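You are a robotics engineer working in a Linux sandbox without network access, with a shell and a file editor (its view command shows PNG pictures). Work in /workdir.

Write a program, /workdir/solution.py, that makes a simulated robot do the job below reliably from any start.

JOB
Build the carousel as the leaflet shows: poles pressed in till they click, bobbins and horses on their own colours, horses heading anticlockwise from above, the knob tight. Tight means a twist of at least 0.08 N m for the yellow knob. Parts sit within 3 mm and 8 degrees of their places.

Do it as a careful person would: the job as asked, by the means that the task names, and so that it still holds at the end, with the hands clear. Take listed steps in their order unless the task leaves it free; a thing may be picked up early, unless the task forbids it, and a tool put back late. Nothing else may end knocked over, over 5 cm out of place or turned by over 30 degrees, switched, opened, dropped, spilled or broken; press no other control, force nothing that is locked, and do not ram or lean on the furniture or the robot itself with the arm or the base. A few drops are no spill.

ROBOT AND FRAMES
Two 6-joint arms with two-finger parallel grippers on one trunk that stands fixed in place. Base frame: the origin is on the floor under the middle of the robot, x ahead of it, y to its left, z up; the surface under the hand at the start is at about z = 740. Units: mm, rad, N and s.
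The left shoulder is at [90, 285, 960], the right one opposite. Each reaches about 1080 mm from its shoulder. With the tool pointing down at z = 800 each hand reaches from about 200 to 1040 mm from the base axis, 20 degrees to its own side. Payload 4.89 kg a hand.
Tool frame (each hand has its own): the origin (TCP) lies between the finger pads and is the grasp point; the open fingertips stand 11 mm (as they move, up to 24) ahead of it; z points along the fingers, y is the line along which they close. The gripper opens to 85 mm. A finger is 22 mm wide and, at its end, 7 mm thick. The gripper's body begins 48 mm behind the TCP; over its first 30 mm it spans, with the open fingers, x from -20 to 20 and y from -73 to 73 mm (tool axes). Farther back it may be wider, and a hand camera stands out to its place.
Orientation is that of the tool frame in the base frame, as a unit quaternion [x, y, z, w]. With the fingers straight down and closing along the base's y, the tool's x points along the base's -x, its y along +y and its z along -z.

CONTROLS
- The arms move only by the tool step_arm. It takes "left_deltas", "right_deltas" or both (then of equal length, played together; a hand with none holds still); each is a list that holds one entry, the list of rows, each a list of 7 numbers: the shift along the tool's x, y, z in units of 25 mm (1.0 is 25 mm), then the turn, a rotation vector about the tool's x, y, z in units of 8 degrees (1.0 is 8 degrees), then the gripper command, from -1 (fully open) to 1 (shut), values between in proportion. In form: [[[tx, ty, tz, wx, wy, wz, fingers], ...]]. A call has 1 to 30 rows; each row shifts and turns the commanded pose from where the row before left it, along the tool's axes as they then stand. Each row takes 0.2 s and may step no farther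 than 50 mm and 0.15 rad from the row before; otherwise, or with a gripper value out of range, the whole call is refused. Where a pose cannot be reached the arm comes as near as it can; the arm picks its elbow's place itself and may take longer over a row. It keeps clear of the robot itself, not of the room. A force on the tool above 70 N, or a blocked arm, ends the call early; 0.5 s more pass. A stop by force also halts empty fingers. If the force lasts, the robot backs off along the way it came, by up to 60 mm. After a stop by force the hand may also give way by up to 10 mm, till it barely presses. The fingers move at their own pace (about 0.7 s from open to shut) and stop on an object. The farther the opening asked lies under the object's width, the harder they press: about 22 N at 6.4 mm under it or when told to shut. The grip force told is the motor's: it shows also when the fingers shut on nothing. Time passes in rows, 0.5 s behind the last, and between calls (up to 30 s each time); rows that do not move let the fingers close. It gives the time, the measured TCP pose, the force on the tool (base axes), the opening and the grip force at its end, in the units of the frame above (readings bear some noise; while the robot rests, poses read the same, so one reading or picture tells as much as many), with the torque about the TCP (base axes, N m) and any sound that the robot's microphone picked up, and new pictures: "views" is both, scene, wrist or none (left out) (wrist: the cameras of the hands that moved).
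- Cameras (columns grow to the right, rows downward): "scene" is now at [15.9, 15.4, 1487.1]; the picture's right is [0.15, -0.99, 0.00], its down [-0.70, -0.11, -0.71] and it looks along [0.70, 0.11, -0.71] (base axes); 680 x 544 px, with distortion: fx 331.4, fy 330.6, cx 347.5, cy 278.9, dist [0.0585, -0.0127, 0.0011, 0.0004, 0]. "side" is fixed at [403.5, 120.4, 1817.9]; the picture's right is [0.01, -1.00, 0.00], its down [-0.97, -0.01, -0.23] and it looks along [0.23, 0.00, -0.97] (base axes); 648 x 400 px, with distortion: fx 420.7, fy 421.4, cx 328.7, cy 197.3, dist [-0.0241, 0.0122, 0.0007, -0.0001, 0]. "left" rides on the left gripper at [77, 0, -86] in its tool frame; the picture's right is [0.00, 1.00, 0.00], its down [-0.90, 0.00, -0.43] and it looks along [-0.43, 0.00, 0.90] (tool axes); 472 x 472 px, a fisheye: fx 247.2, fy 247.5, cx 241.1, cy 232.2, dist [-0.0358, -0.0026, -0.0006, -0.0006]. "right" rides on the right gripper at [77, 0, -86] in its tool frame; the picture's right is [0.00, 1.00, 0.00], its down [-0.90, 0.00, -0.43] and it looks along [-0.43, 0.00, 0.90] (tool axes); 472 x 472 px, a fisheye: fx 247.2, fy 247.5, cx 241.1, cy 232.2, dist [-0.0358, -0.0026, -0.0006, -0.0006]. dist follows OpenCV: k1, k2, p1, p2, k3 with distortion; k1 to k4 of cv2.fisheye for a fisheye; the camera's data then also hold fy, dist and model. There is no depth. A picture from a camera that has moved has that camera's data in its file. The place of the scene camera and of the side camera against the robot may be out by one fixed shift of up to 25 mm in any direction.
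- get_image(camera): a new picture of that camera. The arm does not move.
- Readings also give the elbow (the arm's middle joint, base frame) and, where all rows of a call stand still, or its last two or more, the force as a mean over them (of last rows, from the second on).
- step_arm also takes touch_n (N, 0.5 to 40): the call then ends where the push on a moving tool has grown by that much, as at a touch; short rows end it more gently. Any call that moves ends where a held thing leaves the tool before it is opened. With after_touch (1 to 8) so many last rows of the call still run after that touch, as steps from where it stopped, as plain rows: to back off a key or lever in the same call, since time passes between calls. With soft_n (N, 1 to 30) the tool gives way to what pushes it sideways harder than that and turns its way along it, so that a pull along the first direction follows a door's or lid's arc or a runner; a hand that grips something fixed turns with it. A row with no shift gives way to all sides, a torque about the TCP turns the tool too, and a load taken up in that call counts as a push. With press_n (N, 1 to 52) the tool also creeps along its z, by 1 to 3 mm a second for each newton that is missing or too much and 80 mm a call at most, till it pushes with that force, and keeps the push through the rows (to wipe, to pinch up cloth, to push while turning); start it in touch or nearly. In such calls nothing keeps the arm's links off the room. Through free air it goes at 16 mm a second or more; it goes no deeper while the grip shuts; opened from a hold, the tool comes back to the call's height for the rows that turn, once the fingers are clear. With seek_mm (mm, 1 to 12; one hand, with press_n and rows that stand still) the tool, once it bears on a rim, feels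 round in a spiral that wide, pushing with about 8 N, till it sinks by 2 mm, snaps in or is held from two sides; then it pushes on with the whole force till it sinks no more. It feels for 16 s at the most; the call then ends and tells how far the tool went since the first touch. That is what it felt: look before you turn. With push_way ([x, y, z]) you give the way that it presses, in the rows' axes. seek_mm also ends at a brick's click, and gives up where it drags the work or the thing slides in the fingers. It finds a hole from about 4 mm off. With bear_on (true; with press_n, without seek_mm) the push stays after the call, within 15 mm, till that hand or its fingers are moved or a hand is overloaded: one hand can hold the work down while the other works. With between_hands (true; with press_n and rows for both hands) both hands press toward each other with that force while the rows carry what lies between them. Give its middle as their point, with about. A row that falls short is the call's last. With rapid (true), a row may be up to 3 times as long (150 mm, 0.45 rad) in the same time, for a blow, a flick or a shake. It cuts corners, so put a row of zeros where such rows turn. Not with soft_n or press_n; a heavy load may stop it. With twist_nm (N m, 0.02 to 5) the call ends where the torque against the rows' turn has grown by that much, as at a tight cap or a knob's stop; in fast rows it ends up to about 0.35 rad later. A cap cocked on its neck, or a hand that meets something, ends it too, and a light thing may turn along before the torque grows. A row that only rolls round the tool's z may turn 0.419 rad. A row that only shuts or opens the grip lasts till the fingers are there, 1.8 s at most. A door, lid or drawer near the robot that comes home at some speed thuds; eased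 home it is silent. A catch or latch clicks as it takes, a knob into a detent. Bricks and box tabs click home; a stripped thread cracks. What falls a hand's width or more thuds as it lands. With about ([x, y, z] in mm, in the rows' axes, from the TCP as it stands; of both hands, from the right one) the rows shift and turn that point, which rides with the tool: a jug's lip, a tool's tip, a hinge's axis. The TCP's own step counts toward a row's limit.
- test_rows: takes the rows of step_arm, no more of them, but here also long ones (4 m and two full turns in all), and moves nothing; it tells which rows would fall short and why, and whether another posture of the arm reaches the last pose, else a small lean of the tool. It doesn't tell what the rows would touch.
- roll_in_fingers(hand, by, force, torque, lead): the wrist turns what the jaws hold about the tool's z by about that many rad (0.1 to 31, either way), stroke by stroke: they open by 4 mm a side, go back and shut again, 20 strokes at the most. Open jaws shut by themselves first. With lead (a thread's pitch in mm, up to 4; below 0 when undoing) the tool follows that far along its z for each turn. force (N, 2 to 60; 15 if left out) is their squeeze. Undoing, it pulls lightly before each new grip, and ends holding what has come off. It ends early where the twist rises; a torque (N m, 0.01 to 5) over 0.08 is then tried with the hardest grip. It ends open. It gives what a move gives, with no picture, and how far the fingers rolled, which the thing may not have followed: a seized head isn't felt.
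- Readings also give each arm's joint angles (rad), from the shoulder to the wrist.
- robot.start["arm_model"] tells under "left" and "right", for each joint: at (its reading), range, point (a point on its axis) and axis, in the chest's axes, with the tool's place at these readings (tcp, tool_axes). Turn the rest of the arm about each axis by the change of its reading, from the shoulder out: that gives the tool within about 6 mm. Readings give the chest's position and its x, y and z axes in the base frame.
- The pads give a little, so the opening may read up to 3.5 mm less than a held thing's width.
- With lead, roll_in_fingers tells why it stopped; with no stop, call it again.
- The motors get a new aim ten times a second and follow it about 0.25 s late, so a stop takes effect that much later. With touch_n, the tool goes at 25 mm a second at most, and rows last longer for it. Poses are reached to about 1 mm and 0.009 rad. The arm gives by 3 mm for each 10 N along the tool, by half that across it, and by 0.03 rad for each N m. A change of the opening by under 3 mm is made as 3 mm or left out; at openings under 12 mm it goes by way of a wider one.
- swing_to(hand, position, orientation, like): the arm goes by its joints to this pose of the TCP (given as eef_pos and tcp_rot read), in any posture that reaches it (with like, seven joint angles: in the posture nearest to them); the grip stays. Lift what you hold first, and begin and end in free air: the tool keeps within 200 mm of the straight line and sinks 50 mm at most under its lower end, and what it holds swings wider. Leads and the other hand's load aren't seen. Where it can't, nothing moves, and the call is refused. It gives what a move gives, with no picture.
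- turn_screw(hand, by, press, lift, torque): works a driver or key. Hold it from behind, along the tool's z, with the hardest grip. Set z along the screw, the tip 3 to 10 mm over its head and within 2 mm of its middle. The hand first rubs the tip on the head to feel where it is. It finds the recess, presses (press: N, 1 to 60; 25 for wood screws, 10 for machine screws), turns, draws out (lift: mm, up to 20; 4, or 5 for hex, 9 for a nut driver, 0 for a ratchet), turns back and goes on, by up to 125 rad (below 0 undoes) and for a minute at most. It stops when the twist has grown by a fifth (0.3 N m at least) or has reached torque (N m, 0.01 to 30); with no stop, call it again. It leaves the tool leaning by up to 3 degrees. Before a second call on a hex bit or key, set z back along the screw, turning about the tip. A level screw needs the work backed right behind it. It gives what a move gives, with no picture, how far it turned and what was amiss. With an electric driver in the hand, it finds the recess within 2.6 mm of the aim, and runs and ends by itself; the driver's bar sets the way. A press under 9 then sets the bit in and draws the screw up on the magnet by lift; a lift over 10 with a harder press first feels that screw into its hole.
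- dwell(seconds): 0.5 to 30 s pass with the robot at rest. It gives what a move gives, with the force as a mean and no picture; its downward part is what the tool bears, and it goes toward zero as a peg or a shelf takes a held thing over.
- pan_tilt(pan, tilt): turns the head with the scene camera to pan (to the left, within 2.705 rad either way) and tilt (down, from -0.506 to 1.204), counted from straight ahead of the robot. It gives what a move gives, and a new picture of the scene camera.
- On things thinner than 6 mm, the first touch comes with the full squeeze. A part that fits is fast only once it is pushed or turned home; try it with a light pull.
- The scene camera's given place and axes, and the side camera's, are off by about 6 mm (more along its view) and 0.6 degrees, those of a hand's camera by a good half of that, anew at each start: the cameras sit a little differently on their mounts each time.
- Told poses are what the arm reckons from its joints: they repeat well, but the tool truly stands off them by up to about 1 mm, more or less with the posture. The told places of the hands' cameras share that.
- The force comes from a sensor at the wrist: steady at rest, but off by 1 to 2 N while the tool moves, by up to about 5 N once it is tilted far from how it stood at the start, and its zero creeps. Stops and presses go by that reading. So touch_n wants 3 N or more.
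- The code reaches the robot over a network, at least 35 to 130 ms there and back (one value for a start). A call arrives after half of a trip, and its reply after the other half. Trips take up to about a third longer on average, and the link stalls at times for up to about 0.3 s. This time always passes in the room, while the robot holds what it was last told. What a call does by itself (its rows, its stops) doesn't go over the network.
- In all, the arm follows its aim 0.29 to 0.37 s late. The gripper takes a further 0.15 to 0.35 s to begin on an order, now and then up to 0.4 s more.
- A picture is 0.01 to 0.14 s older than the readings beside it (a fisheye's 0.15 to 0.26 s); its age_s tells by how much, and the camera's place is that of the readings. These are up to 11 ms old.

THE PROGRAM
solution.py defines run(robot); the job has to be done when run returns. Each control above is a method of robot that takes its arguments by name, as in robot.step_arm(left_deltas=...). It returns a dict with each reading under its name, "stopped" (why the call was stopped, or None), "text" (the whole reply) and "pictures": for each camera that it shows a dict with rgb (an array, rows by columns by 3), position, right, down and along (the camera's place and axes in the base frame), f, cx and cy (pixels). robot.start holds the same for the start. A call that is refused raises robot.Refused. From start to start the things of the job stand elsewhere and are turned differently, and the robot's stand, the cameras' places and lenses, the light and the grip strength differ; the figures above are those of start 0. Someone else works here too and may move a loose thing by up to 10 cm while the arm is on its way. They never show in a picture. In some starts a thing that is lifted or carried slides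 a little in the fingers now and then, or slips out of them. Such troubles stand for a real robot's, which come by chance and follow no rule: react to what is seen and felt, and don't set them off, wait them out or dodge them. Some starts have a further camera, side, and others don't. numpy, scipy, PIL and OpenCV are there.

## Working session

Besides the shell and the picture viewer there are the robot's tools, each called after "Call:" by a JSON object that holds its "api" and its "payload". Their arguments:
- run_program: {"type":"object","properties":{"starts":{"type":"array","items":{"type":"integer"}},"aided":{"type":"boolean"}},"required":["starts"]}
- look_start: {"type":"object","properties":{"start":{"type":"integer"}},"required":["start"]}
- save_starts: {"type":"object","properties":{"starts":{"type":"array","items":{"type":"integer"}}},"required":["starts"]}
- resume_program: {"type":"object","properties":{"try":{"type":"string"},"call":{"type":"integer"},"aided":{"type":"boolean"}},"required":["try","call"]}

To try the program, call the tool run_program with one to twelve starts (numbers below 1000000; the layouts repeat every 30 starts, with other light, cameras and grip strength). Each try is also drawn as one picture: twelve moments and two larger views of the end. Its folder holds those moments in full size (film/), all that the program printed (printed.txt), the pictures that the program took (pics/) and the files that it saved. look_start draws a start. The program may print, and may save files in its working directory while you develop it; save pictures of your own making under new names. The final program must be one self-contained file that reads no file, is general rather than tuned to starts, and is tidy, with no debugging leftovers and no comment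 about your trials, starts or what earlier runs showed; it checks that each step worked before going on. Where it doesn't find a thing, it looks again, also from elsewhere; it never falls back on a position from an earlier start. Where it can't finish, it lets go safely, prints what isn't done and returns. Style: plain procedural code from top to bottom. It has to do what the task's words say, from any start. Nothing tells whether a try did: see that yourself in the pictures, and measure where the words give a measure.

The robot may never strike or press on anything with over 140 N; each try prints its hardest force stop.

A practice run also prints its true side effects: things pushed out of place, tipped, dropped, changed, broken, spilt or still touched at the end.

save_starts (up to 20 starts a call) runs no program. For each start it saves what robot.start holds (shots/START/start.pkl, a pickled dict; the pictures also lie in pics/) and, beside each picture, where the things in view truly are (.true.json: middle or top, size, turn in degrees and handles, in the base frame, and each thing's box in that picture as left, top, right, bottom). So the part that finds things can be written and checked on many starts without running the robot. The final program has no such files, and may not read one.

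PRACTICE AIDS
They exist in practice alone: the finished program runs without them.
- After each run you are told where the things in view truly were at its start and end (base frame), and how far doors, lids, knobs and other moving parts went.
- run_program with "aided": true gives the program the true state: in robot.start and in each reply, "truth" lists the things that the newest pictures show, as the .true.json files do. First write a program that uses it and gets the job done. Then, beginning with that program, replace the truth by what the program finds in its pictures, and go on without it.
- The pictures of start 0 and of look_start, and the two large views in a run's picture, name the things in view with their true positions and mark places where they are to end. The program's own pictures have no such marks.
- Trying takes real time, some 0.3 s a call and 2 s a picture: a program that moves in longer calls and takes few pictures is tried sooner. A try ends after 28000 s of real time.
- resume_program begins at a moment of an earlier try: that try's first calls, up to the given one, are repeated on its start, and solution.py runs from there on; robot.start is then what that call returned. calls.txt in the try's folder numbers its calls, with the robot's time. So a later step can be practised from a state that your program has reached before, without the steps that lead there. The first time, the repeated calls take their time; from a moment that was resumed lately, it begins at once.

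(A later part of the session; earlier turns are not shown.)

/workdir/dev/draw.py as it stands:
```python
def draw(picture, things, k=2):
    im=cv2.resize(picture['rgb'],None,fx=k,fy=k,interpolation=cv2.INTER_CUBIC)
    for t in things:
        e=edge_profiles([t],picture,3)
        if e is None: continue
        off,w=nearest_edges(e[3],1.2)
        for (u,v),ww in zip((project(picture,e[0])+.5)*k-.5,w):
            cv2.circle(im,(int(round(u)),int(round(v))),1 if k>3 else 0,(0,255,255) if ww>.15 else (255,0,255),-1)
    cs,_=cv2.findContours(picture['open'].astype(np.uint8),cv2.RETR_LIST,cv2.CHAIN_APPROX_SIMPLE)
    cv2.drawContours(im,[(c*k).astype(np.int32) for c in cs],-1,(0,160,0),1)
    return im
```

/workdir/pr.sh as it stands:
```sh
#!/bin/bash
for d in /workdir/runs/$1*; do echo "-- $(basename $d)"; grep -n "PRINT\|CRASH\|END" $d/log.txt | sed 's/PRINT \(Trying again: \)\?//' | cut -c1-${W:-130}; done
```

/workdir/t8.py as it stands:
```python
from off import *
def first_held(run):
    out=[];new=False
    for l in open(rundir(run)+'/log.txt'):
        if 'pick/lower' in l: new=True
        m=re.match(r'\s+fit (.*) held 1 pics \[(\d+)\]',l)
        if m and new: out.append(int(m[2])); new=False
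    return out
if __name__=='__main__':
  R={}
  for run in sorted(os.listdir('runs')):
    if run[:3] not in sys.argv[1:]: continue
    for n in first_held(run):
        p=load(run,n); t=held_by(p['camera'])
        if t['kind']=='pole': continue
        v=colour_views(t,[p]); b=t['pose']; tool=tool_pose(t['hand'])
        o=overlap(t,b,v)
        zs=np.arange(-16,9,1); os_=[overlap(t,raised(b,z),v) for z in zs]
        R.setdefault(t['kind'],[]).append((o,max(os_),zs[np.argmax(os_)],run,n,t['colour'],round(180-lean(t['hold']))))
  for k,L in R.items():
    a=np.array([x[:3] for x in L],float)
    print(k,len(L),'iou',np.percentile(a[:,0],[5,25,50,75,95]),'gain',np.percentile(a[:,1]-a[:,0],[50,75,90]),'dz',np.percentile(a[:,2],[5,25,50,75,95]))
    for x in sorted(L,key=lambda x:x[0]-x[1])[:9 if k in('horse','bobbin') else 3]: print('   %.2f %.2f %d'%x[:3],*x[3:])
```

```bash
cd /workdir && n=$(grep -n "===== canopy" runs/023_start50/log.txt | head -1 | cut -d: -f1); sed -n "$n,$((n+45))p" runs/023_start50/log.txt | cut -c1-230; echo; sed -n 55,110p runs/023_start46/log.txt | cut -c1-220
```

```text
===== canopy call 664 real 1375
   grip canopy (True,) ('right', 'tilt 0', 'gap', 20, 'merit 32.4', 'roll 4') dt 1.1
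#665 t1393 pick/set_fingers r 2  [684.1  34.1 960.7] F [ 1.4 -2.   1.2] Mz 0.080 w 54.4 g 0.0 
#666 t1398 travel/move r 19  [ 746.8 -200.1  860.6] F [ 0.3 -0.6  0.1] Mz 0.010 w 54.4 g 0.1 
   fit canopy loose 1 pics [668] share 0.99 moved [ 2.3 -0.3 -0. ] [ 0.  -0.   0.1] at [ 672.3 -203.9  740. ] lean 0.0 
   fit canopy loose 1 pics [668] share 0.99 moved [ 0.3 -0.4 -0. ] [ 0.  -0.   0.1] at [ 672.3 -203.9  740. ] lean 0.0 
#669 t1402 travel/move r 9  [ 673.4 -203.6  830.6] F [ 0.7 -0.5 -0.2] Mz 0.000 w 54.4 g 0.1 
   fit canopy loose 1 pics [668, 671] share 0.98 moved [-0. -0.  0.] [ 0. -0. -0.] at [ 672.3 -203.9  740. ] lean 0.0 
#672 t1404 pick/settle r 3  [ 672.1 -204.6  824.4] F [ 0.3 -0.4 -0.1] Mz 0.030 w 54.4 g 0.1 
#673 t1406 pick/lower r 7 {'touch_n': 5} [ 672.7 -204.3  799.5] F [-0.2 -0.6  0.2] Mz 0.030 w 54.4 g 0.1 
#674 t1408 pick/set_fingers r 2  [ 672.6 -204.3  799.5] F [-0.4 -0.7  0.1] Mz -0.020 w 32.4 g 28.2 
#676 t1411 rise/move r 4  [ 672.1 -204.4  814. ] F [ 0.  -0.6 -3.3] Mz 0.010 w 32.4 g 27.8 
   route 35 dt 5.8
#677 t1423 travel/move r 30  [ 717.    37.7 1039.8] F [ 0.5 -1.1 -2.5] Mz 0.020 w 32.4 g 27.4 
#678 t1424 travel/move r 5  [ 718.7   68.3 1075.1] F [-0.2 -0.9 -3. ] Mz 0.010 w 32.4 g 27.9 
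   fit canopy held 1 pics [680] share 0.65 moved [-3.9 -2.5 -1.4] [-0.2  0.2  0. ] at [ 714.3   65.5 1014.3] lean 0.4 
   fit canopy held 1 pics [680] share 0.65 moved [-3.9 -2.5 -1.4] [-0.2  0.2  0. ] at [ 714.3   65.5 1014.3] lean 0.4 
   fit canopy held 1 pics [680] share 0.14 moved [-0.2 -0.5  4.8] [ 0.7 -1.6 -0. ] at [ 744.1   79.3 1029.8] lean 37.6 
   fit canopy held 1 pics [680] share 0.26 moved [-9.  -4.7 -9.7] [-3.2  7.  -0.3] at [ 735.3   75.  1008.1] lean 28.2 
   fit canopy held 1 pics [680] share 0.24 moved [-10.   -5.1  -9.3] [-2.8  6.2 -0.3] at [ 737.9   76.2 1003.8] lean 29.1 
   fit canopy held 1 pics [680] share 0.22 moved [-8.1 -4.3 -9.2] [-3.4  7.5 -0.2] at [ 728.8   72.  1011.1] lean 21.6 
   fit canopy held 1 pics [680] share 0.29 moved [-9.  -4.7 -7.5] [-2.7  6.  -0.1] at [ 731.3   73.2 1007.8] lean 23.3 
   fit canopy held 1 pics [680] share 0.23 moved [-9.1 -4.8 -7.5] [-2.5  5.6 -0.2] at [ 734.1   74.5 1002.7] lean 23.7 
   fit canopy held 1 pics [680] share 0.26 moved [-6.6 -3.7 -7.6] [-3.3  7.3 -0.1] at [ 726.2   70.9 1010.8] lean 15.9 
   fit canopy held 1 pics [680] share 0.20 moved [-7.1 -3.9 -4.7] [-3.8  8.5 -0.1] at [ 727.4   71.4 1008.1] lean 14.6 
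   fit canopy held 1 pics [680] share 0.20 moved [-7.2 -3.9 -3.3] [-4.1  9.  -0.1] at [ 729.3   72.4 1004. ] lean 14.0 
   fit canopy held 1 pics [680] share 0.34 moved [-4.9 -2.9 -8. ] [-2.6  5.8 -0.1] at [ 724.3   70.  1009.1] lean 11.5 
   fit canopy held 1 pics [680] share 0.66 moved [-6.9 -3.8 -4.8] [-7. 15. -0.] at [ 719.8   68.  1006.2] lean 1.4 
   fit canopy held 1 pics [680] share 0.68 moved [-9.  -4.7  1.5] [-7.  15.2  0. ] at [ 719.3   67.8 1006.7] lean 1.2 
   fit canopy held 1 pics [680] share 0.58 moved [-4.4 -2.7 -7.6] [-4.   8.6  0. ] at [ 719.    67.6 1008.6] lean 2.4 
   fit canopy held 1 pics [680] share 0.99 moved [-4.7 -2.8 -4. ] [-5.  10.7 -0. ] at [ 719.    67.6 1006.3] lean 0.2 
   fit canopy held 1 pics [680] share 0.98 moved [-5.8 -3.3  1.8] [-5.1 10.8 -0. ] at [ 719.    67.6 1006.2] lean 0.2 
   fit canopy held 1 pics [680] share 0.98 moved [-1.5 -1.3 -9.6] [-2.6  5.3 -0. ] at [ 719.    67.6 1006.2] lean 0.2 
   fit canopy held 1 pics [680] share 0.99 moved [-2.  -1.6 -3.6] [-2.6  5.3 -0. ] at [ 719.    67.6 1006.2] lean 0.2 
   fit canopy held 1 pics [680] share 0.98 moved [-2.6 -1.8  2.3] [-2.6  5.3 -0. ] at [ 719.    67.6 1006.2] lean 0.2 
   fit canopy held 1 pics [680] share 0.97 moved [ 0.6 -0.4 -9.5] [-0.1 -0.1 -0. ] at [ 718.9   67.6 1006.2] lean 0.2 
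   fit canopy held 1 pics [680] share 0.99 moved [ 0.6 -0.4 -3.5] [-0.1 -0.1 -0. ] at [ 719.    67.6 1006.2] lean 0.2 
   fit canopy held 1 pics [680] share 0.99 moved [ 0.6 -0.4  2.4] [-0.1 -0.2 -0. ] at [ 719.    67.6 1006.2] lean 0.2 
   fit canopy held 1 pics [680] share 0.97 moved [ 2.7  0.6 -9.6] [ 2.3 -5.5 -0. ] at [ 718.9   67.6 1006.2] lean 0.2 
   fit canopy held 1 pics [680] share 0.97 moved [ 3.2  0.8 -3.7] [ 2.3 -5.6 -0. ] at [ 719.    67.6 1006.2] lean 0.2 
   fit canopy held 1 pics [680] share 0.98 moved [3.8 1.1 2.2] [ 2.3 -5.6 -0. ] at [ 719.    67.6 1006.1] lean 0.2 
   fit canopy held 1 pics [680] share 0.68 moved [ 1.5 -0.  -4.4] [ 4.4 -9.9  0. ] at [ 715.3   65.9 1011.9] lean 1.2 
   fit canopy held 1 pics [680] share 0.95 moved [ 5.9  2.  -4.2] [  4.7 -10.9  -0. ] at [ 719.    67.6 1006.2] lean 0.3 
   fit canopy held 1 pics [680] share 0.96 moved [7.  2.5 1.6] [  4.7 -10.9  -0. ] at [ 719.    67.6 1006.1] lean 0.3 
   fit canopy held 1 pics [680] share 0.59 moved [ 2.6  0.4 -3.4] [  6.8 -15.    0. ] at [ 714.3   65.4 1013.5] lean 1.7 
   fit canopy held 1 pics [680] share 0.61 moved [ 6.5  2.2 -1.5] [  6.9 -15.2   0. ] at [ 716.5   66.5 1009.7] lean 1.4 

#42 t108 travel/move l 17  [692.4 134.6 842.8] F [-0.4 -0.1 -0.1] Mz 0.000 w 85.3 g 0.2 
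#45 t113 travel/move l 17  [665.  158.9 843.5] F [ 0.4 -0.3  0.1] Mz -0.010 w 85.3 g 0.1 
   calib left [-1.6  1.6 -2.4] [1.1 2.9 1.7] dt 2.4
===== turntable call 47 real 143
   grip turntable (True,) ('left', 'tilt 41', 'gap', 20, 'merit 20.1', 'roll 11') dt 0.6
#48 t119 pick/set_fingers l 2  [665.  158.9 843.5] F [ 0.3 -0.4  0.1] Mz 0.000 w 58.4 g 0.1 
#49 t124 travel/move l 20  [715.  123.9 839.2] F [-0.9 -1.7  0.3] Mz 0.210 w 58.4 g 0.0 
   search canopy 0.46 [ 795.4 -319.7  740. ] lean 0  dt 0.1
   fit turntable loose 1 pics [51] share 0.90 moved [-0.1  0.5 -0.3] [-0.  0.  0.] at [669.5 139.5 739.7] lean 0.0 
   fit turntable loose 1 pics [51] share 0.90 moved [-0.1  0.5 -0.3] [-0.  0.  0.] at [669.5 139.5 739.7] lean 0.0 
#52 t128 travel/move l 7  [662.9 141.7 811.1] F [-0.5 -1.8  0.8] Mz 0.200 w 58.4 g 0.1 
   search canopy 0.43 [ 800.3 -327.8  740. ] lean 0  dt 0.1
   fit turntable loose 1 pics [51, 54] share 0.91 moved [ 0.2 -0.2 -0.1] [-0.  -0.   0.1] at [669.7 139.3 739.6] lean 0.0 
#55 t130 pick/settle l 3  [663.  141.7 804.8] F [-0.9 -2.   0.8] Mz 0.240 w 58.4 g 0.0 
#56 t132 pick/lower l 7 {'touch_n': 5} [663.1 141.9 778.4] F [-0.6 -1.7  1.1] Mz 0.210 w 58.4 g 0.0 
#57 t134 pick/set_fingers l 2  [663.  142.3 778.6] F [-1.9 -0.7  1.5] Mz 0.180 w 37.7 g 42.7 
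#59 t137 rise/move l 4  [663.8 142.1 793.9] F [-0.8 -2.  -2.4] Mz 0.230 w 37.7 g 42.7 
#60 t139 travel/move l 30  [737.7 121.3 808.6] F [-0.8 -1.7  0.8] Mz 0.190 w 24.4 g 0.0 stopped in row 8 (left hand): the held thing left the tool; the commanded pose is now the measured one
PRINT Trying again: the turntable slipped out of the fingers.
#62 t143 look_round/set_fingers l 2  [737.7 121.4 808.5] F [-1.1 -1.6  0.4] Mz 0.190 w 85.3 g 0.1 
#63 t148 travel/move l 21  [728.5 101.7 975.2] F [-0.2 -0.2  0.1] Mz 0.010 w 85.3 g 0.1 
#66 t153 travel/move l 17  [765.5 112.6 974.8] F [-0.4 -0.4  0.2] Mz 0.000 w 85.3 g 0.0 
#69 t158 travel/move l 18  [738.2 139.  975.2] F [ 0.5 -0.6 -0.3] Mz 0.010 w 85.3 g 0.2 
   search turntable 0.91 [710. 128. 740.] lean 0  dt 0.2
#72 t167 travel/move l 30  [696.2 113.5 998.2] F [ 0.  -0.4  0. ] Mz -0.010 w 85.3 g 0.0 
#73 t168 travel/move l 3  [ 694.6  111.7 1015. ] F [ 0.1  0.2 -0.1] Mz -0.010 w 85.3 g 0.1 
#76 t173 travel/move l 17  [ 731.5  123.3 1015. ] F [-0.2 -0.3  0.1] Mz 0.010 w 85.3 g 0.0 
#79 t179 travel/move l 18  [ 703.6  148.3 1014.7] F [ 0.3 -0.4  0.4] Mz -0.010 w 85.3 g 0.0 
   search turntable 0.91 [710. 128. 740.] lean 0  dt 0.2
   fit turntable loose 1 pics [75, 78, 81] share 0.98 moved [-0.3  0.8 -0. ] [-0.  -0.  -0.1] at [709.7 128.8 740. ] lean 0.0 
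   fit turntable loose 1 pics [75, 78, 81] share 0.98 moved [-0.3  0.8 -1.1] [-0.1 -0.2 -0.1] at [709.7 128.8 738.9] lean 0.2 
===== turntable call 81 real 194
   grip turntable (True,) ('left', 'tilt 41', 'gap', 20, 'merit 20.1', 'roll 15') dt 0.5
#82 t182 pick/set_fingers l 2  [ 703.6  148.3 1014.6] F [ 0.2 -0.4  0.3] Mz -0.010 w 58.4 g 0.1 
#83 t188 travel/move l 25  [750.4 106.3 839.3] F [-1.  -1.6  0.5] Mz 0.190 w 58.4 g 0.1 
   fit turntable loose 1 pics [85] share 0.89 moved [-0.1  0.6 -0.4] [-0.  0. -0.] at [709.6 129.4 739.6] lean 0.0 
   fit turntable loose 1 pics [85] share 0.89 moved [-0.1  0.6 -0.4] [-0.  0. -0.] at [709.6 129.4 739.6] lean 0.0 
#86 t192 travel/move l 7  [703.4 132.6 812. ] F [-1.  -1.8  0.8] Mz 0.230 w 58.4 g 0.1 
   search canopy 0.42 [ 797.2 -324.   740. ] lean 0  dt 0.1
   fit turntable loose 1 pics [85, 88] share 0.93 moved [ 0.5 -0.1 -0.1] [-0.  0.  0.] at [710.1 129.3 739.5] lean 0.0 
#89 t194 pick/settle l 3  [704.5 132.5 803.4] F [-0.8 -1.7  0.8] Mz 0.220 w 58.4 g 0.0 
#90 t196 pick/lower l 7 {'touch_n': 5} [703.7 132.6 779.5] F [-0.9 -1.8  1.2] Mz 0.220 w 58.4 g 0.0 
#91 t198 pick/set_fingers l 2  [703.4 132.8 779.4] F [-1.4 -2.3  0.6] Mz 0.190 w 37.7 g 42.5 
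#93 t201 rise/move l 4  [704.  132.4 794.9] F [-1.  -1.8 -2.7] Mz 0.200 w 37.7 g 42.7 
#94 t208 travel/move l 30  [ 755.9 -103.1 1019.8] F [-1.2 -2.  -2.7] Mz 0.220 w 37.7 g 43.2 
#95 t210 travel/move l 6  [ 767.5 -158.2 1026.8] F [-1.  -1.8 -2.8] Mz 0.190 w 37.7 g 42.8 
   fit turntable held 1 pics [97] share 0.88 moved [-0.5 -0.   0.5] [-0.2 -0.1 -0. ] at [ 772.  -164.   987.4] lean 0.5 
   fit foot loose 1 pics [97] share 0.92 moved [-0.2  1.1 -1.6] [-0.  0. -0.] at [ 694.9 -100.2  738.4] lean 0.0 
   fitF foot loose 1 pics [97] share 0.83 moved [ 0.1  0.2 -0.2] [-0.  0. -0.] at [ 695.1 -100.   738.3] lean 0.0 
#98 t214 travel/move l 9  [ 691.8  -94.9 1013.9] F [-1.  -2.3 -2.3] Mz 0.230 w 37.7 g 42.9 
   fit turntable held 1 pics [100] share 0.89 moved [-0.2 -0.2  0.2] [-0.  -0.  -0.1] at [ 695.3 -100.8  974.3] lean 0.3 
   fit foot loose 1 pics [97, 100] share 1.00 moved [-0.1 -0.4 -1.8] [-0.  0.  0.] at [ 694.9 -100.4  738.2] lean 0.0 
   fitF foot loose 1 pics [97, 100] share 0.83 moved [ 0.1  0.3 -0.3] [-0.  0. -0.] at [ 695.1 -100.2  737.9] lean 0.0 
#102 t218 feel_down/lower l 3 {'touch_n': 5.0} [ 691.7  -94.3 1006.5] F [-0.9 -2.6 -2.7] Mz 0.250 w 37.7 g 42.6 
#103 t219 feel_down/settle l 2  [ 690.7  -94.6 1005.9] F [-0.9 -2.5 -2.4] Mz 0.220 w 37.7 g 43.3 
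#104 t220 feel_down/settle l 2  [ 690.8  -94.6 1005.8] F [-0.9 -2.3 -2.5] Mz 0.230 w 37.7 g 43.2 
```

View /workdir/runs/023_start50/film.png

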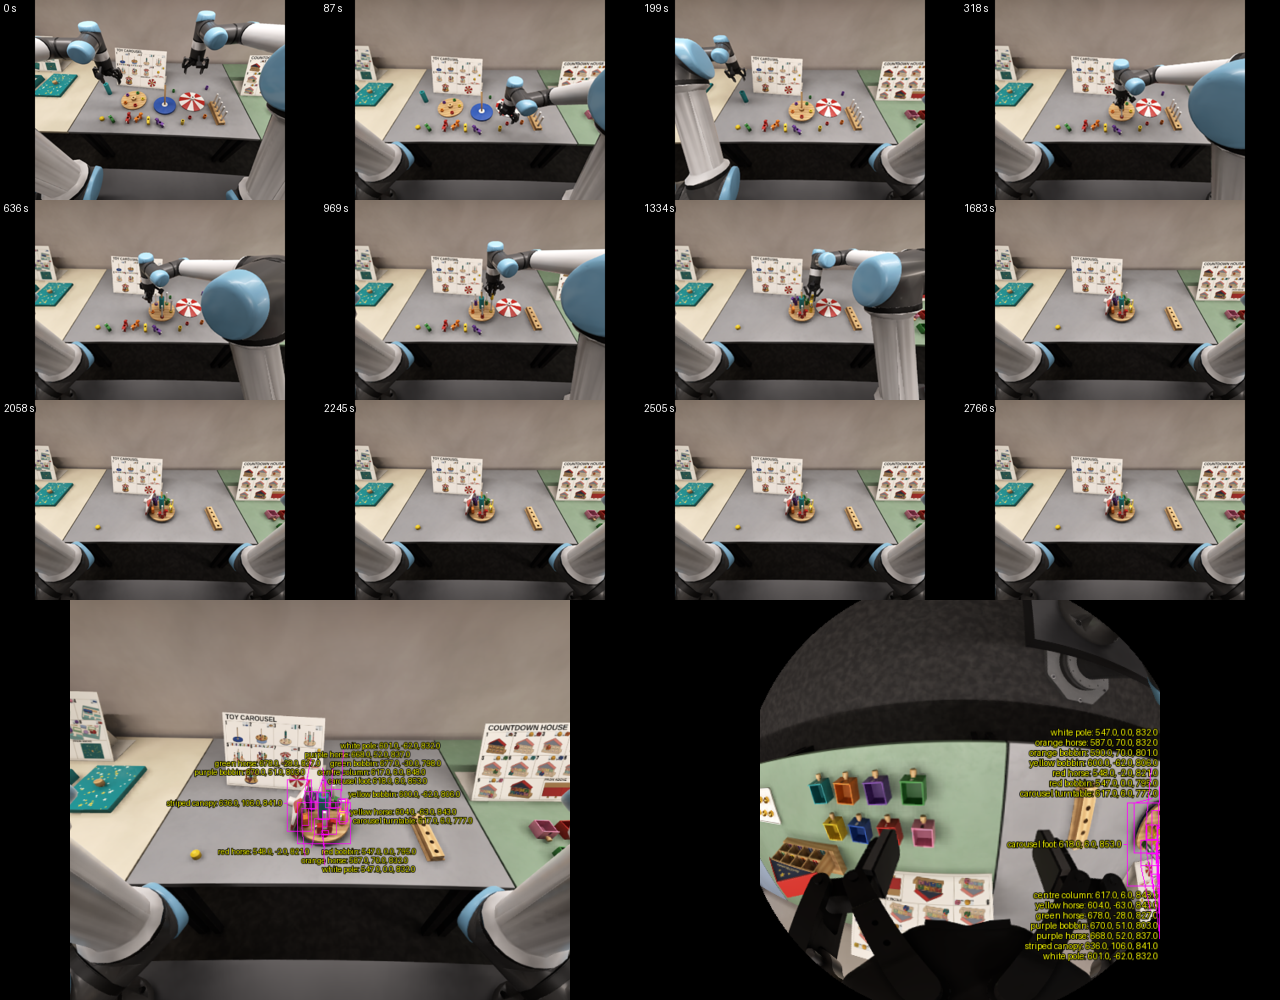

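```bash
cd /workdir && sed -n 818,834p runs/023_start50/log.txt | cut -c1-250; echo; for d in runs/02[0-3]*; do grep -B3 "PRINT.*slipped" $d/log.txt | grep -v "fit \|route\|grip " | cut -c1-200 | sed "s/^/$(basename $d) /"; done
```

```text
   fit canopy held 1 pics [680] share 0.29 moved [ 5.9  2.  -2.1] [  5.  -11.3   0.2] at [ 709.3   63.2 1010.7] lean 11.8 
   fit canopy held 1 pics [680] share 0.15 moved [2.1 0.2 0.5] [ 1.3 -2.8  0.2] at [ 699.6   58.8 1009. ] lean 21.0 
   fit canopy held 1 pics [680] share 0.16 moved [-2.5 -1.8 -6.1] [-0.8  2.1  0.3] at [ 693.4   56.  1016.7] lean 32.4 
   fit canopy held 1 pics [680] share 0.17 moved [-0.8 -1.  -0.7] [-0.9  1.9  0.5] at [ 692.5   55.6 1016.9] lean 32.2 
   fit canopy held 1 pics [680] share 0.12 moved [2.1 0.3 0.7] [ 0.1 -0.1  0.3] at [ 693.4   56.  1012.6] lean 30.0 
   fit canopy held 1 pics [680] share 0.16 moved [-1.4 -1.4 -6.3] [ 1.1 -2.1  0.2] at [ 692.4   55.5 1018.2] lean 33.7 
   fit canopy held 1 pics [680] share 0.18 moved [ 1.5 -0.1 -1.5] [ 1.2 -2.3  0.2] at [ 692.1   55.4 1018. ] lean 33.5 
   fit canopy held 1 pics [680] share 0.17 moved [ 5.3  1.6 -0.3] [ 1.6 -3.4  0.1] at [ 693.2   55.8 1014. ] lean 32.3 
   grip canopy (True,) ('right', 'tilt 0', 'gap', 20, 'merit 32.3', 'roll -1') dt 2.6
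   route 31 dt 3.6
#681 t1436 travel/move r 30  [ 673.   109.9 1048.2] F [ 0.3 -1.  -0.3] Mz -0.010 w 20.4 g 0.1 stopped in row 8 (right hand): the held thing left the tool; the commanded pose is now the measured one
PRINT Trying again: the canopy slipped out of the fingers.
#683 t1444 travel/move r 30  [ 378.4 -679.9 1081.9] F [ 0.6 -0.6 -0.5] Mz 0.010 w 20.4 g 0.0 
#684 t1445 travel/move r 1  [ 378.8 -679.9 1081.4] F [ 0.3 -0.4 -0.4] Mz 0.010 w 20.4 g 0.1 
#685 t1447 look_round/set_fingers l 2  [ 379.4  679.8 1077.7] F [-0.3  1.  -1. ] Mz 0.030 w 85.2 g 0.1 
#686 t1452 travel/move l 24  [657.4  94.3 974.8] F [-0.6  0.8 -0.9] Mz 0.020 w 85.2 g 0.0 
#689 t1458 travel/move l 18  [694.6 103.4 974.6] F [-1.1  0.6 -1.1] Mz 0.030 w 85.2 g 0.1 

020_start3 PRINT CHAOS drop pole0 at [ 844.5 -279.   748.2]
020_start3 #129 t302 go_and_look/travel r 6  [ 813.5 -265.8  866.2] F [-0.2 -0.1 -0.2] Mz -0.010 w 25.6 g 0.1 
020_start3 #130 t304 go_and_look/travel r 6  [ 782.3 -254.3  866.4] F [-0.7 -0.1 -0.4] Mz -0.020 w 0.0 g 18.7 
020_start3 PRINT Trying again: the pole slipped out of the fingers.
020_start4 PRINT CHAOS drop pole1 at [ 737.  -166.9  777.9]
020_start4 #169 t387 go_and_look/travel r 6  [ 706.5 -157.7  897.1] F [0.2 0.4 0.1] Mz 0.010 w 26.4 g 0.0 
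020_start4 #170 t389 go_and_look/travel r 6  [ 673.7 -148.9  896.4] F [0.  0.9 0.2] Mz 0.010 w 0.0 g 29.2 
020_start4 PRINT Trying again: the pole slipped out of the fingers.
020_start4 --
020_start4 PRINT CHAOS drop red bobbin at [605.7   1.2 782.1]
020_start4 #377 t848 go_and_look/travel r 6  [584.8 -12.1 799.5] F [1.6 1.9 0.3] Mz -0.090 w 35.6 g 0.0 
020_start4 #378 t850 go_and_look/travel r 6  [584.8 -12.1 799.5] F [1.5 1.7 0.5] Mz -0.070 w 6.8 g 0.0 
020_start4 PRINT Trying again: the red bobbin slipped out of the fingers.
020_start4 --
020_start4 PRINT CHAOS drop purple horse at [683.1 130.8 917.5]
020_start4 #658 t1410 go_and_look/travel l 6  [662.8 148.8 951.5] F [-1.3 -0.5  1.8] Mz 0.080 w 34.0 g 0.0 
020_start4 #659 t1412 go_and_look/travel l 6  [662.8 148.8 951.5] F [-1.3 -0.4  1.9] Mz 0.070 w 6.4 g 0.0 
020_start4 PRINT Trying again: the purple horse slipped out of the fingers.
020_start6 PRINT CHAOS drop pole3 at [ 789.5 -193.2  748.3]
020_start6 #235 t548 go_and_look/travel r 6  [ 757.8 -184.3  867.7] F [0.5 0.  0.5] Mz 0.030 w 26.8 g 0.1 
020_start6 #236 t550 go_and_look/travel r 6  [ 725.1 -174.8  867.8] F [0.5 0.  0.2] Mz 0.030 w 0.0 g 21.5 
020_start6 PRINT Trying again: the pole slipped out of the fingers.
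020_start7 PRINT CHAOS drop pole4 at [ 778.6 -168.5  747.9]
020_start7 #278 t655 go_and_look/travel r 6  [ 751.2 -149.1  867.6] F [0.5 1.3 1.1] Mz -0.010 w 26.4 g 0.0 
020_start7 #279 t656 go_and_look/travel r 6  [ 723.2 -129.5  867.9] F [0.1 1.2 0.2] Mz 0.000 w 0.0 g 26.4 
020_start7 PRINT Trying again: the pole slipped out of the fingers.
020_start8 PRINT CHAOS drop purple bobbin at [ 866.  -164.5  895.9]
020_start8 #413 t913 go_and_look/travel r 6  [ 865.6 -164.3  943.4] F [-0.3 -0.5 -1.4] Mz 0.020 w 35.5 g 0.0 heard: thud
020_start8 #414 t915 go_and_look/travel r 6  [ 865.6 -164.3  943.4] F [-0.2 -0.5 -1.4] Mz 0.020 w 7.4 g 0.0 
020_start8 PRINT Trying again: the purple bobbin slipped out of the fingers.
021_start10 PRINT CHAOS drop orange horse at [650.8 145.3 759.2]
021_start10 #545 t1144 set_down/travel l 6  [650.4 145.1 802.8] F [ 0.  -0.1  0.1] Mz 0.010 w 34.3 g 0.0 
021_start10 #546 t1146 set_down/travel l 6  [650.4 145.1 802.8] F [ 0.1 -0.1 -0.2] Mz 0.000 w 4.8 g 0.1 
021_start10 PRINT Trying again: the orange horse slipped out of the fingers.
021_start10 --
021_start10 #639 t1334 pick/set_fingers r 2  [549.1 201.5 783.7] F [ 1.2 -0.3  0. ] Mz 0.170 w 19.9 g 23.8 
021_start10 #641 t1336 rise/move r 4  [549.  201.5 799.2] F [ 1.2 -0.2 -1.4] Mz 0.160 w 19.9 g 23.9 
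021_start10 #642 t1342 travel/move r 30  [753.3  57.1 812.5] F [ 0.4 -1.  -0.5] Mz 0.050 w 6.7 g 0.0 stopped in row 20 (right hand): the held thing left the tool; the commanded pose is now the measured one
021_start10 PRINT Trying again: the yellow horse slipped out of the fingers.
021_start19 #661 t1358 pick/set_fingers r 2  [ 662.2 -263.   798.3] F [-0.2  0.3  1.1] Mz 0.050 w 34.0 g 28.6 
021_start19 #663 t1361 rise/move r 4  [ 662.2 -263.   814.4] F [ 0.6  0.4 -2.3] Mz -0.010 w 34.0 g 27.9 
021_start19 #664 t1363 travel/move r 30  [ 662.6 -263.1  897.1] F [0.5 0.4 0.2] Mz 0.010 w 20.3 g 0.0 stopped in row 4 (right hand): the held thing left the tool; the commanded pose is now the measured one
021_start19 PRINT Trying again: the canopy slipped out of the fingers.
021_start3 PRINT CHAOS drop pole0 at [ 806.2 -232.8  748.2]
021_start3 #131 t302 go_and_look/travel r 6  [ 777.1 -216.9  865.7] F [-0.2  0.  -0.5] Mz -0.010 w 25.6 g 0.1 
021_start3 #132 t304 go_and_look/travel r 6  [ 747.4 -201.1  866. ] F [-0.4  0.  -0.2] Mz -0.020 w 0.0 g 18.7 
021_start3 PRINT Trying again: the pole slipped out of the fingers.
021_start5 #396 t878 rise/move r 4  [ 475.2 -498.6  803.6] F [ 0.2  0.5 -0.7] Mz 0.000 w 21.9 g 30.8 
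021_start5 #397 t886 travel/move r 30  [ 527.4 -131.1  802. ] F [-0.8  0.   0.4] Mz 0.000 w 21.9 g 30.4 
021_start5 #398 t892 travel/move r 30  [784.1  -2.3 887.5] F [-0.5  0.1 -0.6] Mz -0.010 w 8.4 g 0.0 stopped in row 28 (right hand): the held thing left the tool; the commanded pose is now the measured one
021_start5 PRINT Trying again: the purple bobbin slipped out of the fingers.
021_start7 PRINT CHAOS drop pole4 at [ 747.8 -168.3  747.7]
021_start7 #281 t659 go_and_look/travel r 6  [ 715.  -169.   866.5] F [0.6 1.2 0.9] Mz -0.010 w 26.4 g 0.0 
021_start7 #282 t661 go_and_look/travel r 6  [ 681.4 -170.2  866.7] F [0.  0.2 0.8] Mz 0.000 w 0.0 g 26.9 
021_start7 PRINT Trying again: the pole slipped out of the fingers.
022_start42 #397 t871 pick/set_fingers r 2  [ 538.1 -333.6  787.3] F [ 0.7  0.9 -0.5] Mz 0.000 w 21.1 g 43.3 
022_start42 #399 t873 rise/move r 4  [ 538.5 -333.6  803.4] F [ 0.   0.9 -0.9] Mz -0.040 w 21.1 g 43.5 
022_start42 #400 t879 travel/move r 30  [ 603.1 -100.6  804.5] F [ 0.4  1.  -1. ] Mz -0.030 w 7.3 g 0.2 stopped in row 22 (right hand): the held thing left the tool; the commanded pose is now the measured one
022_start42 PRINT Trying again: the purple bobbin slipped out of the fingers.
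023_start41 #590 t1239 pick/set_fingers r 2  [404.2  57.1 782.2] F [1.6 0.  0.5] Mz -0.090 w 19.9 g 26.4 
023_start41 #592 t1241 rise/move r 4  [404.4  57.3 797.9] F [ 0.8  0.3 -0.7] Mz -0.040 w 19.9 g 26.9 
023_start41 #593 t1244 travel/move r 30  [448.8 115.  811.7] F [ 0.4 -0.6  0.5] Mz 0.010 w 6.7 g 0.2 stopped in row 9 (right hand): the held thing left the tool; the commanded pose is now the measured one
023_start41 PRINT Trying again: the purple horse slipped out of the fingers.
023_start46 #57 t134 pick/set_fingers l 2  [663.  142.3 778.6] F [-1.9 -0.7  1.5] Mz 0.180 w 37.7 g 42.7 
023_start46 #59 t137 rise/move l 4  [663.8 142.1 793.9] F [-0.8 -2.  -2.4] Mz 0.230 w 37.7 g 42.7 
023_start46 #60 t139 travel/move l 30  [737.7 121.3 808.6] F [-0.8 -1.7  0.8] Mz 0.190 w 24.4 g 0.0 stopped in row 8 (left hand): the held thing left the tool; the commanded pose is now the measured one
023_start46 PRINT Trying again: the turntable slipped out of the fingers.
023_start46 --
023_start46 #408 t851 pick/set_fingers r 2  [ 449.  -565.9  781.4] F [-0.5 -0.3  1.1] Mz 0.000 w 21.1 g 42.8 
023_start46 #410 t853 rise/move r 4  [ 448.4 -566.4  797.8] F [-0.6 -0.8 -0.4] Mz 0.000 w 21.1 g 42.8 
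023_start46 #411 t861 travel/move r 30  [ 705.4 -431.9  802.6] F [ 0.2 -1.4  0. ] Mz -0.010 w 7.6 g 0.1 stopped in row 28 (right hand): the held thing left the tool; the commanded pose is now the measured one
023_start46 PRINT Trying again: the orange bobbin slipped out of the fingers.
023_start46 --
023_start46 #538 t1107 pick/set_fingers l 2  [467.5 390.  783.2] F [-1.  -1.  -0.5] Mz 0.080 w 20.0 g 42.6 
023_start46 #540 t1110 rise/move l 4  [468.2 389.6 798.7] F [-1.3 -1.1 -1.3] Mz 0.080 w 20.0 g 42.2 
023_start46 #541 t1112 travel/move l 30  [521.4 315.3 812.1] F [-1.4 -0.8 -0.4] Mz 0.060 w 5.2 g 0.0 stopped in row 8 (left hand): the held thing left the tool; the commanded pose is now the measured one
023_start46 PRINT Trying again: the red horse slipped out of the fingers.
023_start50 #681 t1436 travel/move r 30  [ 673.   109.9 1048.2] F [ 0.3 -1.  -0.3] Mz -0.010 w 20.4 g 0.1 stopped in row 8 (right hand): the held thing left the tool; the commanded pose is now the measured one
023_start50 PRINT Trying again: the canopy slipped out of the fingers.
023_start54 #708 t1508 pick/set_fingers r 2  [ 719.5 -186.4  798.1] F [0.4 0.  0. ] Mz 0.110 w 32.9 g 37.2 
023_start54 #710 t1510 rise/move r 4  [ 719.4 -186.6  814.1] F [ 0.4 -0.8 -3.6] Mz -0.010 w 32.5 g 36.7 
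023_start54 #711 t1512 travel/move r 30  [ 722.3 -181.6  878. ] F [ 0.5 -0.4 -0.7] Mz 0.010 w 19.9 g 0.0 stopped in row 4 (right hand): the held thing left the tool; the commanded pose is now the measured one
023_start54 PRINT Trying again: the canopy slipped out of the fingers.
023_start58 #276 t583 travel/move r 30  [ 779.  -325.8  865.8] F [ 0.7  0.4 -0.3] Mz -0.020 w 12.0 g 21.1 
023_start58 #277 t590 travel/move r 30  [ 777.3 -154.9  865.5] F [0.5 0.1 0.1] Mz -0.030 w 12.0 g 21.4 
023_start58 #278 t592 travel/move r 10  [ 786.2 -114.1  928.7] F [0.4 0.  0.1] Mz -0.040 w 0.0 g 17.5 stopped in row 10 (right hand): the held thing left the tool; the commanded pose is now the measured one
023_start58 PRINT Trying again: the pole slipped out of the fingers.
```

```bash
cd /workdir && ./pr.sh 023 | cut -c1-120 | grep -v END; cat t9.py
```

```text
-- 023_start38
874:the right arm was stopped: stopped in row 19 (right hand): the force on the tool passed its limit at 94 N (the readi
921:the carousel does not stand as it did.
967:the carousel does not stand as it did.
1013:the right arm was stopped: stopped in row 13 (right hand): the force on the tool passed its limit at 90 N (the read
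1017:the right arm was stopped: stopped in row 8 (right hand): the force on the tool passed its limit at 92 N (the readi
1021:the right arm was stopped: stopped in row 6 (right hand): the force on the tool passed its limit at 105 N (the read
1025:the right arm was stopped: stopped in row 7 (right hand): the force on the tool passed its limit at 94 N (the readi
1029:Giving up: the right arm was stopped: stopped in row 7 (right hand): the force on the tool passed its limit at 96 N
1032:Withdrawing: the right arm was stopped: stopped in row 7 (right hand): the force on the tool passed its limit at 95
1035:Withdrawing: the right arm was stopped: stopped in row 7 (right hand): the force on the tool passed its limit at 97
1038:Withdrawing: the right arm was stopped: stopped in row 7 (right hand): the force on the tool passed its limit at 95
-- 023_start41
691:the purple horse slipped out of the fingers.
811:the purple horse is not quite where it was.
1000:The carousel is built.
-- 023_start46
73:the turntable slipped out of the fingers.
419:the orange bobbin slipped out of the fingers.
572:the red horse slipped out of the fingers.
985:The carousel is built.
-- 023_start50
613:the orange horse slid in the fingers.
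829:the canopy slipped out of the fingers.
877:the canopy is nowhere to be seen.
922:the canopy is nowhere to be seen.
967:the canopy is nowhere to be seen.
1012:the canopy is nowhere to be seen.
1057:the canopy is nowhere to be seen.
1102:the canopy is nowhere to be seen.
1147:Giving up: the canopy is nowhere to be seen. Not done: canopy, knob.
-- 023_start53
666:the orange horse slid in the fingers.
894:the canopy slid in the fingers.
965:The carousel is built.
-- 023_start54
651:the purple horse slid in the fingers.
720:the purple horse slid in the fingers.
857:the canopy slipped out of the fingers.
933:The carousel is built.
-- 023_start56
809:The carousel is built.
-- 023_start57
743:The carousel is built.
-- 023_start58
330:the pole slipped out of the fingers.
760:the green horse slid in the fingers.
826:the green horse slid in the fingers.
1042:the purple horse slid in the fingers.
1201:The carousel is built.
-- 023_start59
784:The carousel is built.
from t8 import *
N=0
for run in sorted(os.listdir('runs')):
    if run[:3] not in sys.argv[1:]: continue
    for n in first_held(run):
        p=load(run,n); t=held_by(p['camera']); N+=1
        b=t['pose']; tool=tool_pose(t['hand']); pads=tool@shift(0,0,12); m0=middle(t)
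        s0=fit([t],[p],[0.7, 0.6, 0.5, 0.2, 0.5, 0.4],pads); t['pose']=b; face='head' if t['hold'][0,0]>0 else 'tail'; t0=time.time()
        ok=check_hold(t,p); d=inv(b)@t['pose']; dt=time.time()-t0
        s1=fit([t],[p],[0]*6,pads)
        tr=[x for x in p['truth'] if t['name'] in x['name'] and norm(x['centre']-m0)<30]
        tt=' TRUE %s %s'%(b[:3,:3].T@(tr[0]['centre']-m0),tr[0]['tilt']) if tr else ''
        if not ok or s0<.62 or norm(d[:3,3])>3: print(run,n,t['name'],round(180-lean(inv(b)@tool)),face,ok,'%.2f %.2f'%(s0,s1),d[:3,3].round(1),'%.1f'%lean(d),tt,'%.1fs'%dt)
print(N)
```

```bash
cd /workdir && cat t8.py off.py; sed -n '595,606p;645,675p;715,722p' runs/023_start54/log.txt | cut -c1-200
```

```text
from off import *
def first_held(run):
    out=[];new=False
    for l in open(rundir(run)+'/log.txt'):
        if 'pick/lower' in l: new=True
        m=re.match(r'\s+fit (.*) held 1 pics \[(\d+)\]',l)
        if m and new: out.append(int(m[2])); new=False
    return out
if __name__=='__main__':
  R={}
  for run in sorted(os.listdir('runs')):
    if run[:3] not in sys.argv[1:]: continue
    for n in first_held(run):
        p=load(run,n); t=held_by(p['camera'])
        if t['kind']=='pole': continue
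        v=colour_views(t,[p]); b=t['pose']; tool=tool_pose(t['hand'])
        o=overlap(t,b,v)
        zs=np.arange(-16,9,1); os_=[overlap(t,raised(b,z),v) for z in zs]
        R.setdefault(t['kind'],[]).append((o,max(os_),zs[np.argmax(os_)],run,n,t['colour'],round(180-lean(t['hold']))))
  for k,L in R.items():
    a=np.array([x[:3] for x in L],float)
    print(k,len(L),'iou',np.percentile(a[:,0],[5,25,50,75,95]),'gain',np.percentile(a[:,1]-a[:,0],[50,75,90]),'dz',np.percentile(a[:,2],[5,25,50,75,95]))
    for x in sorted(L,key=lambda x:x[0]-x[1])[:9 if k in('horse','bobbin') else 3]: print('   %.2f %.2f %d'%x[:3],*x[3:])
"""offline helpers: load(run,n) restores the program's state at a picture"""
import pickle,glob,sys
src=''.join(open(f).read() for f in sorted(glob.glob('/workdir/src/[1-9]_*.py')))
exec(src); exec(open('/workdir/dev/draw.py').read())
np.set_printoptions(precision=2,suppress=True,linewidth=200)
STATE['neighbours']=[np.eye(4)]*2
list_things()
BASE=[dict(t) for t in THINGS]
_tt={}
def rundir(run): return glob.glob('/workdir/runs/%s*'%run)[0]
def load(run,n,keep=False):
    d=pickle.load(open(rundir(run)+'/snap/%d.pkl'%n,'rb'))
    if not keep:
        for t,b,l in zip(THINGS,BASE,d['things']):
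            t.clear(); t['shape']=b['shape']; t.update(l)
            if 'sockets' in t:
                k=tuple(t['sockets'])
                if k not in _tt: _tt[k]=turntable_shape(k)
                t['shape']=_tt[k]
        STATE.update(d['state'])
        if 'table' in STATE:
            spots = table_grid(0)[STATE["table"] > 0]; hw = spots[:, 0].min() + 356; ac = spots[spots[:, 0] == hw, 1]
            THINGS[-2]['pose'],THINGS[-1]['pose']=shift(hw, ac.max() + 262, TABLE), shift(hw, ac.min() - 262, TABLE)
    STATE['readings']=d['readings']
    h=d['camera']; bl=[]
    if h in SIDE:
        bl=[{"shape": hand_shape(round(reading(h, "width"))), "pose": tool_pose(h)}]
        if held_by(h): bl.append(dict(held_by(h)))
    p=prepare(h,d['raw'],bl); p['truth']=d['truth']; p['id']=n
    return p
def zoom(p,things,centre,half=60,k=5,raw=False):
    u,v=project(p,np.array(centre,float)).astype(int)
    im=cv2.resize(p['rgb'],None,fx=k,fy=k,interpolation=cv2.INTER_CUBIC) if raw else draw(p,things,k)
    im=cv2.copyMakeBorder(im,half*k,half*k,half*k,half*k,cv2.BORDER_CONSTANT)
    u=np.clip(u,0,p['rgb'].shape[1]);v=np.clip(v,0,p['rgb'].shape[0])
    return im[v*k:(v+2*half)*k,u*k:(u+2*half)*k]
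def show(ims,cols,name='/workdir/v.png'):
    ims=ims+[np.zeros_like(ims[0])]*(-len(ims)%cols)
    cv2.imwrite(name,np.vstack([np.hstack(ims[i:i+cols]) for i in range(0,len(ims),cols)])[...,::-1])
import os,re,time
def snaps(run): return sorted(int(f[:-4]) for f in os.listdir(rundir(run)+'/snap') if f[0].isdigit())
def after(run,word,k=0):
    L=open(rundir(run)+'/log.txt').read().split('\n'); i=[i for i,l in enumerate(L) if word in l][k]
    n0=next(int(m[1]) for l in L[i::-1] if (m:=re.match(r'#(\d+)',l)))
    return [n for n in snaps(run) if n>n0]
def tint(v):
    p,m,u=v; q=dict(p); im=p['rgb'].copy(); im[m]=(im[m]*[1,.3,.3]).astype(np.uint8); im[~u]=(im[~u]*[.6,.6,1]).astype(np.uint8); q['rgb']=im; return q
   fit purple horse loose 1 pics [571, 574] share 0.89 moved [0.  0.2 0.6] [0.  0.  0.1] at [468.6 162.6 740.8] lean 0.0 
#575 t1224 pick/settle l 3  [469.3 155.8 807.9] F [-0.7 -0.7 -0.5] Mz -0.060 w 40.1 g 0.1 
#576 t1227 pick/lower l 7 {'touch_n': 5} [469.1 156.1 782.8] F [-0.9 -0.7  0.1] Mz -0.090 w 40.1 g 0.0 
#577 t1228 pick/set_fingers l 2  [469.1 156.1 782.7] F [-1.  -0.9 -0.2] Mz -0.100 w 19.9 g 36.7 
#579 t1231 rise/move l 4  [469.5 156.  798.6] F [-0.9 -0.8 -0.7] Mz -0.110 w 19.9 g 36.7 
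#580 t1238 travel/move l 30  [689.4  85.2 961.7] F [ 0.1 -0.1  0.7] Mz -0.010 w 19.9 g 37.4 
#581 t1240 travel/move l 4  [711.8  77.9 956.1] F [ 0.6 -0.3  0.7] Mz -0.020 w 19.9 g 37.0 
   fit purple horse held 1 pics [583] share 0.61 moved [ 0.5 -1.  -1. ] [ 0.1  0.  -0.3] at [715.6  71.2 913.6] lean 0.1 
   fit purple horse held 1 pics [583] share 0.61 moved [ 0.5 -1.  -1. ] [ 0.1  0.  -0.3] at [715.6  71.2 913.6] lean 0.1 
   fit purple horse held 1 pics [583] share 0.66 moved [-0.7  0.9 -7.5] [-7.8 -4.4 -0.1] at [707.3  85.8 910.5] lean 27.0 
   fit purple horse held 1 pics [583] share 0.77 moved [ 1.1 -2.  -3.7] [-9.4 -5.4 -0.2] at [707.8  85.2 909.1] lean 25.2 
   fit purple horse held 1 pics [583] share 0.80 moved [ 2.8 -5.   0.8] [-9.7 -5.6 -0.2] at [707.9  85.2 908.7] lean 24.8 
#585 t1252 travel/move l 1  [ 537.2 -102.2  808.6] F [ 0.6 -0.1  0.9] Mz -0.040 w 19.9 g 36.8 
   fit purple horse held 1 pics [587] share 0.80 moved [ 0.3  0.2 -0. ] [0.1 0.  0. ] at [ 540.6 -107.9  759.5] lean 0.3 
#588 t1254 set_down/settle l 2  [ 537.4 -102.   804.5] F [0.5 0.4 0.8] Mz -0.050 w 19.9 g 37.0 
#589 t1259 set_down/lower l 30 {'touch_n': 3.5} [ 536.9 -100.7  791.3] F [ 0.4 -0.4  1.8] Mz -0.010 w 19.9 g 36.4 stopped in row 20 (left hand) TOUCH
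#591 t1261 release/set_fingers l 2  [ 536.9 -100.7  791.3] F [0.2 0.  1.2] Mz -0.010 w 29.3 g 0.0 
#592 t1263 rise/move l 4  [ 536.7 -101.   836. ] F [0.8 0.  0.7] Mz -0.060 w 29.3 g 0.0 
PRINT Trying again: the purple horse slid in the fingers.
===== purple horse call 592 real 1279
   grip purple horse (True,) ('right', 'tilt 28', 'gap', 20, 'merit 16.6', 'roll -115') dt 0.6
#593 t1270 travel/move l 30  [ 385.4  650.7 1082.7] F [ 0.3 -0.3  0.3] Mz -0.020 w 29.3 g 0.1 
#594 t1272 travel/move l 2  [ 380.1  678.7 1082.9] F [ 0.3 -0.5  0.3] Mz -0.020 w 29.3 g 0.1 
#595 t1273 pick/set_fingers r 2  [ 381.3 -681.  1077.3] F [0.2 0.3 0. ] Mz 0.010 w 40.1 g 0.1 
#596 t1280 travel/move r 28  [516.  -42.3 841.9] F [-0.3  0.3  1.1] Mz 0.010 w 40.1 g 0.1 
   fit purple horse loose 1 pics [598] share 0.92 moved [ 0.9 -0.3  0.2] [ 0.   0.  -1.4] at [ 540.9 -108.3  740.2] lean 0.0 
   fit purple horse loose 1 pics [598] share 0.92 moved [ 0.9 -0.3  0.2] [ 0.   0.  -1.4] at [ 540.9 -108.3  740.2] lean 0.0 
#599 t1283 travel/move r 8  [ 544.2 -114.1  815.1] F [-0.5  0.5  0.5] Mz 0.000 w 40.1 g 0.1 
   fit purple horse loose 1 pics [598, 601] share 0.96 moved [0.1 0.  0. ] [0.  0.  0.1] at [ 540.9 -108.3  740.2] lean 0.0 
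#602 t1286 pick/settle r 3  [ 544.3 -113.9  808.1] F [-0.9 -0.1  0.8] Mz -0.030 w 40.1 g 0.0 
#603 t1288 pick/lower r 7 {'touch_n': 5} [ 544.4 -114.   782.2] F [-0.4  0.1  0.1] Mz 0.000 w 40.1 g 0.0 
#604 t1290 pick/set_fingers r 2  [ 544.3 -114.   782.1] F [-0.5  0.1  0.3] Mz -0.010 w 19.9 g 36.6 
#606 t1292 rise/move r 4  [ 544.3 -113.9  798.1] F [-0.5  0.3  0.2] Mz -0.010 w 19.9 g 36.4 
#607 t1300 travel/move r 30  [713.  107.9 945. ] F [-0.4  0.6  0.4] Mz 0.010 w 19.9 g 37.2 
#608 t1301 travel/move r 3  [732.3 120.1 954.4] F [-1.  -0.1 -0.1] Mz -0.050 w 19.9 g 36.7 
   fit purple horse held 1 pics [610] share 0.87 moved [-1.   0.5 -0.3] [ 0.5  0.4 -0.2] at [727.7 126.5 912.3] lean 0.7 
   fit turntable mounted 16 pics [610] share 0.81 moved [-2.4  1.4  0.2] [-0.   0.  -0.2] at [692.9  21.4 759.7] lean 0.0 
   fitF turntable mounted 16 pics [610] share 1.00 moved [ 0.3 -0.2 -0. ] [ 0.  0. -0.] at [693.2  21.2 759.6] lean 0.0 
#611 t1305 travel/move r 8  [758.1  48.9 945.8] F [0.1 0.6 0. ] Mz 0.040 w 19.9 g 36.9 
   fit purple horse held 1 pics [613] share 0.41 moved [ 0.3 -0.  -0.8] [-0.5 -0.4  0.1] at [754.2  54.9 902.7] lean 0.6 
   fit purple horse held 1 pics [613] share 0.41 moved [ 0.3 -0.  -0.8] [-0.5 -0.4  0.1] at [754.2  54.9 902.7] lean 0.6 
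   fit purple horse held 1 pics [613] share 0.34 moved [ 1.9 -2.  -9.4] [-2.1 -0.8 -0.4] at [747.   68.1 900.7] lean 33.9 
   fit purple horse held 1 pics [613] share 0.53 moved [ 2.1 -4.5 -6.7] [-8.9 -5.7  1. ] at [747.5  65.5 896.7] lean 25.5 
   fit purple horse held 1 pics [616] share 0.78 moved [ 0.1 -0.1 -0.4] [ 0. -0.  0.] at [ 540.6 -107.6  759. ] lean 0.2 
#617 t1318 set_down/settle r 2  [ 543.5 -113.9  804.4] F [-0.3  0.2  0.2] Mz 0.000 w 19.9 g 36.8 
#618 t1323 set_down/lower r 30 {'touch_n': 3.5} [ 543.5 -114.9  789.7] F [-0.5  0.6  1.8] Mz 0.020 w 19.9 g 36.6 stopped in row 21 (right hand) TOUCH
#620 t1326 release/set_fingers r 2  [ 543.6 -115.   789.7] F [-0.3  0.7  1. ] Mz 0.010 w 29.3 g 0.1 
#621 t1327 rise/move r 4  [ 543.5 -115.   834.8] F [-0.6 -0.1  0. ] Mz -0.030 w 29.3 g 0.0 
PRINT Trying again: the purple horse slid in the fingers.
===== purple horse call 621 real 1337
   grip purple horse (True,) ('right', 'tilt 28', 'gap', 20, 'merit 16.8', 'roll -115') dt 0.6
```

```bash
cd /workdir && timeout 570 python3 t9.py 023
```

```text
023_start41 632 purple horse 55 tail False 0.70 0.73 [ 4.2 -0.2 -0.7] 1.3  1.7s
023_start46 578 red horse 55 tail False 0.52 0.74 [ 2.9 -4.1  2.2] 8.5  1.7s
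023_start50 680 canopy 0 tail False 0.65 0.99 [ 0.5 -0.7 -9.6] 0.2  3.9s
023_start53 553 orange horse 28 head False 0.66 0.79 [-1.1 -0.5 -2.7] 5.5  0.9s
023_start53 693 canopy 0 tail False 0.67 0.99 [-0.6 -0.3 -7.1] 0.0  3.6s
023_start54 583 purple horse 28 tail False 0.61 0.87 [-1.6  0.5 -6.9] 1.8  1.3s
023_start58 242 pole 0 tail True 0.57 0.86 [ 1.4 -0.7 -1.4] 0.4  1.0s
023_start58 560 green horse 28 tail False 0.56 0.87 [ 3.   0.7 -5.1] 0.4  1.3s
023_start58 585 green horse 28 tail False 0.34 0.92 [ 1.8  0.3 -7.2] 0.1  0.8s
023_start58 678 purple horse 28 tail False 0.63 0.91 [-3.3  0.5 -5.1] 2.7  1.1s
202
```

```bash
cd /workdir; ls runs/023_start46; cat runs/023_start46/printed.txt | head; grep -h "tighten" runs/023_start46/log.txt | cut -c100-600; ls runs/023_start46/film
```

```text
calls.txt
film
film.png
log.txt
pics
printed.txt
snap
solution.py
The carousel is built.
[ 695.4 -100.4  987.3] F [ 0.1  0.  -0.2] Mz -0.010 w 44.8 g 0.0 fingers rolled: 15.708 | strokes: 6
[ 694.9 -100.9  983.5] F [-0.2  0.4 -0.8] Mz -0.010 w 44.4 g 0.1 fingers rolled: 15.708 | strokes: 6
[ 695.9 -100.6  983.9] F [ 0.3  0.7 -0.6] Mz -0.010 w 44.4 g 0.0 fingers rolled: 1.641 | strokes: 3 | stopped: the twist at the wrist rose to the torque asked for
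00_0s.png
01_46s.png
02_114s.png
03_188s.png
04_295s.png
05_462s.png
06_638s.png
07_829s.png
08_1026s.png
09_1269s.png
10_1570s.png
11_1883s.png
```

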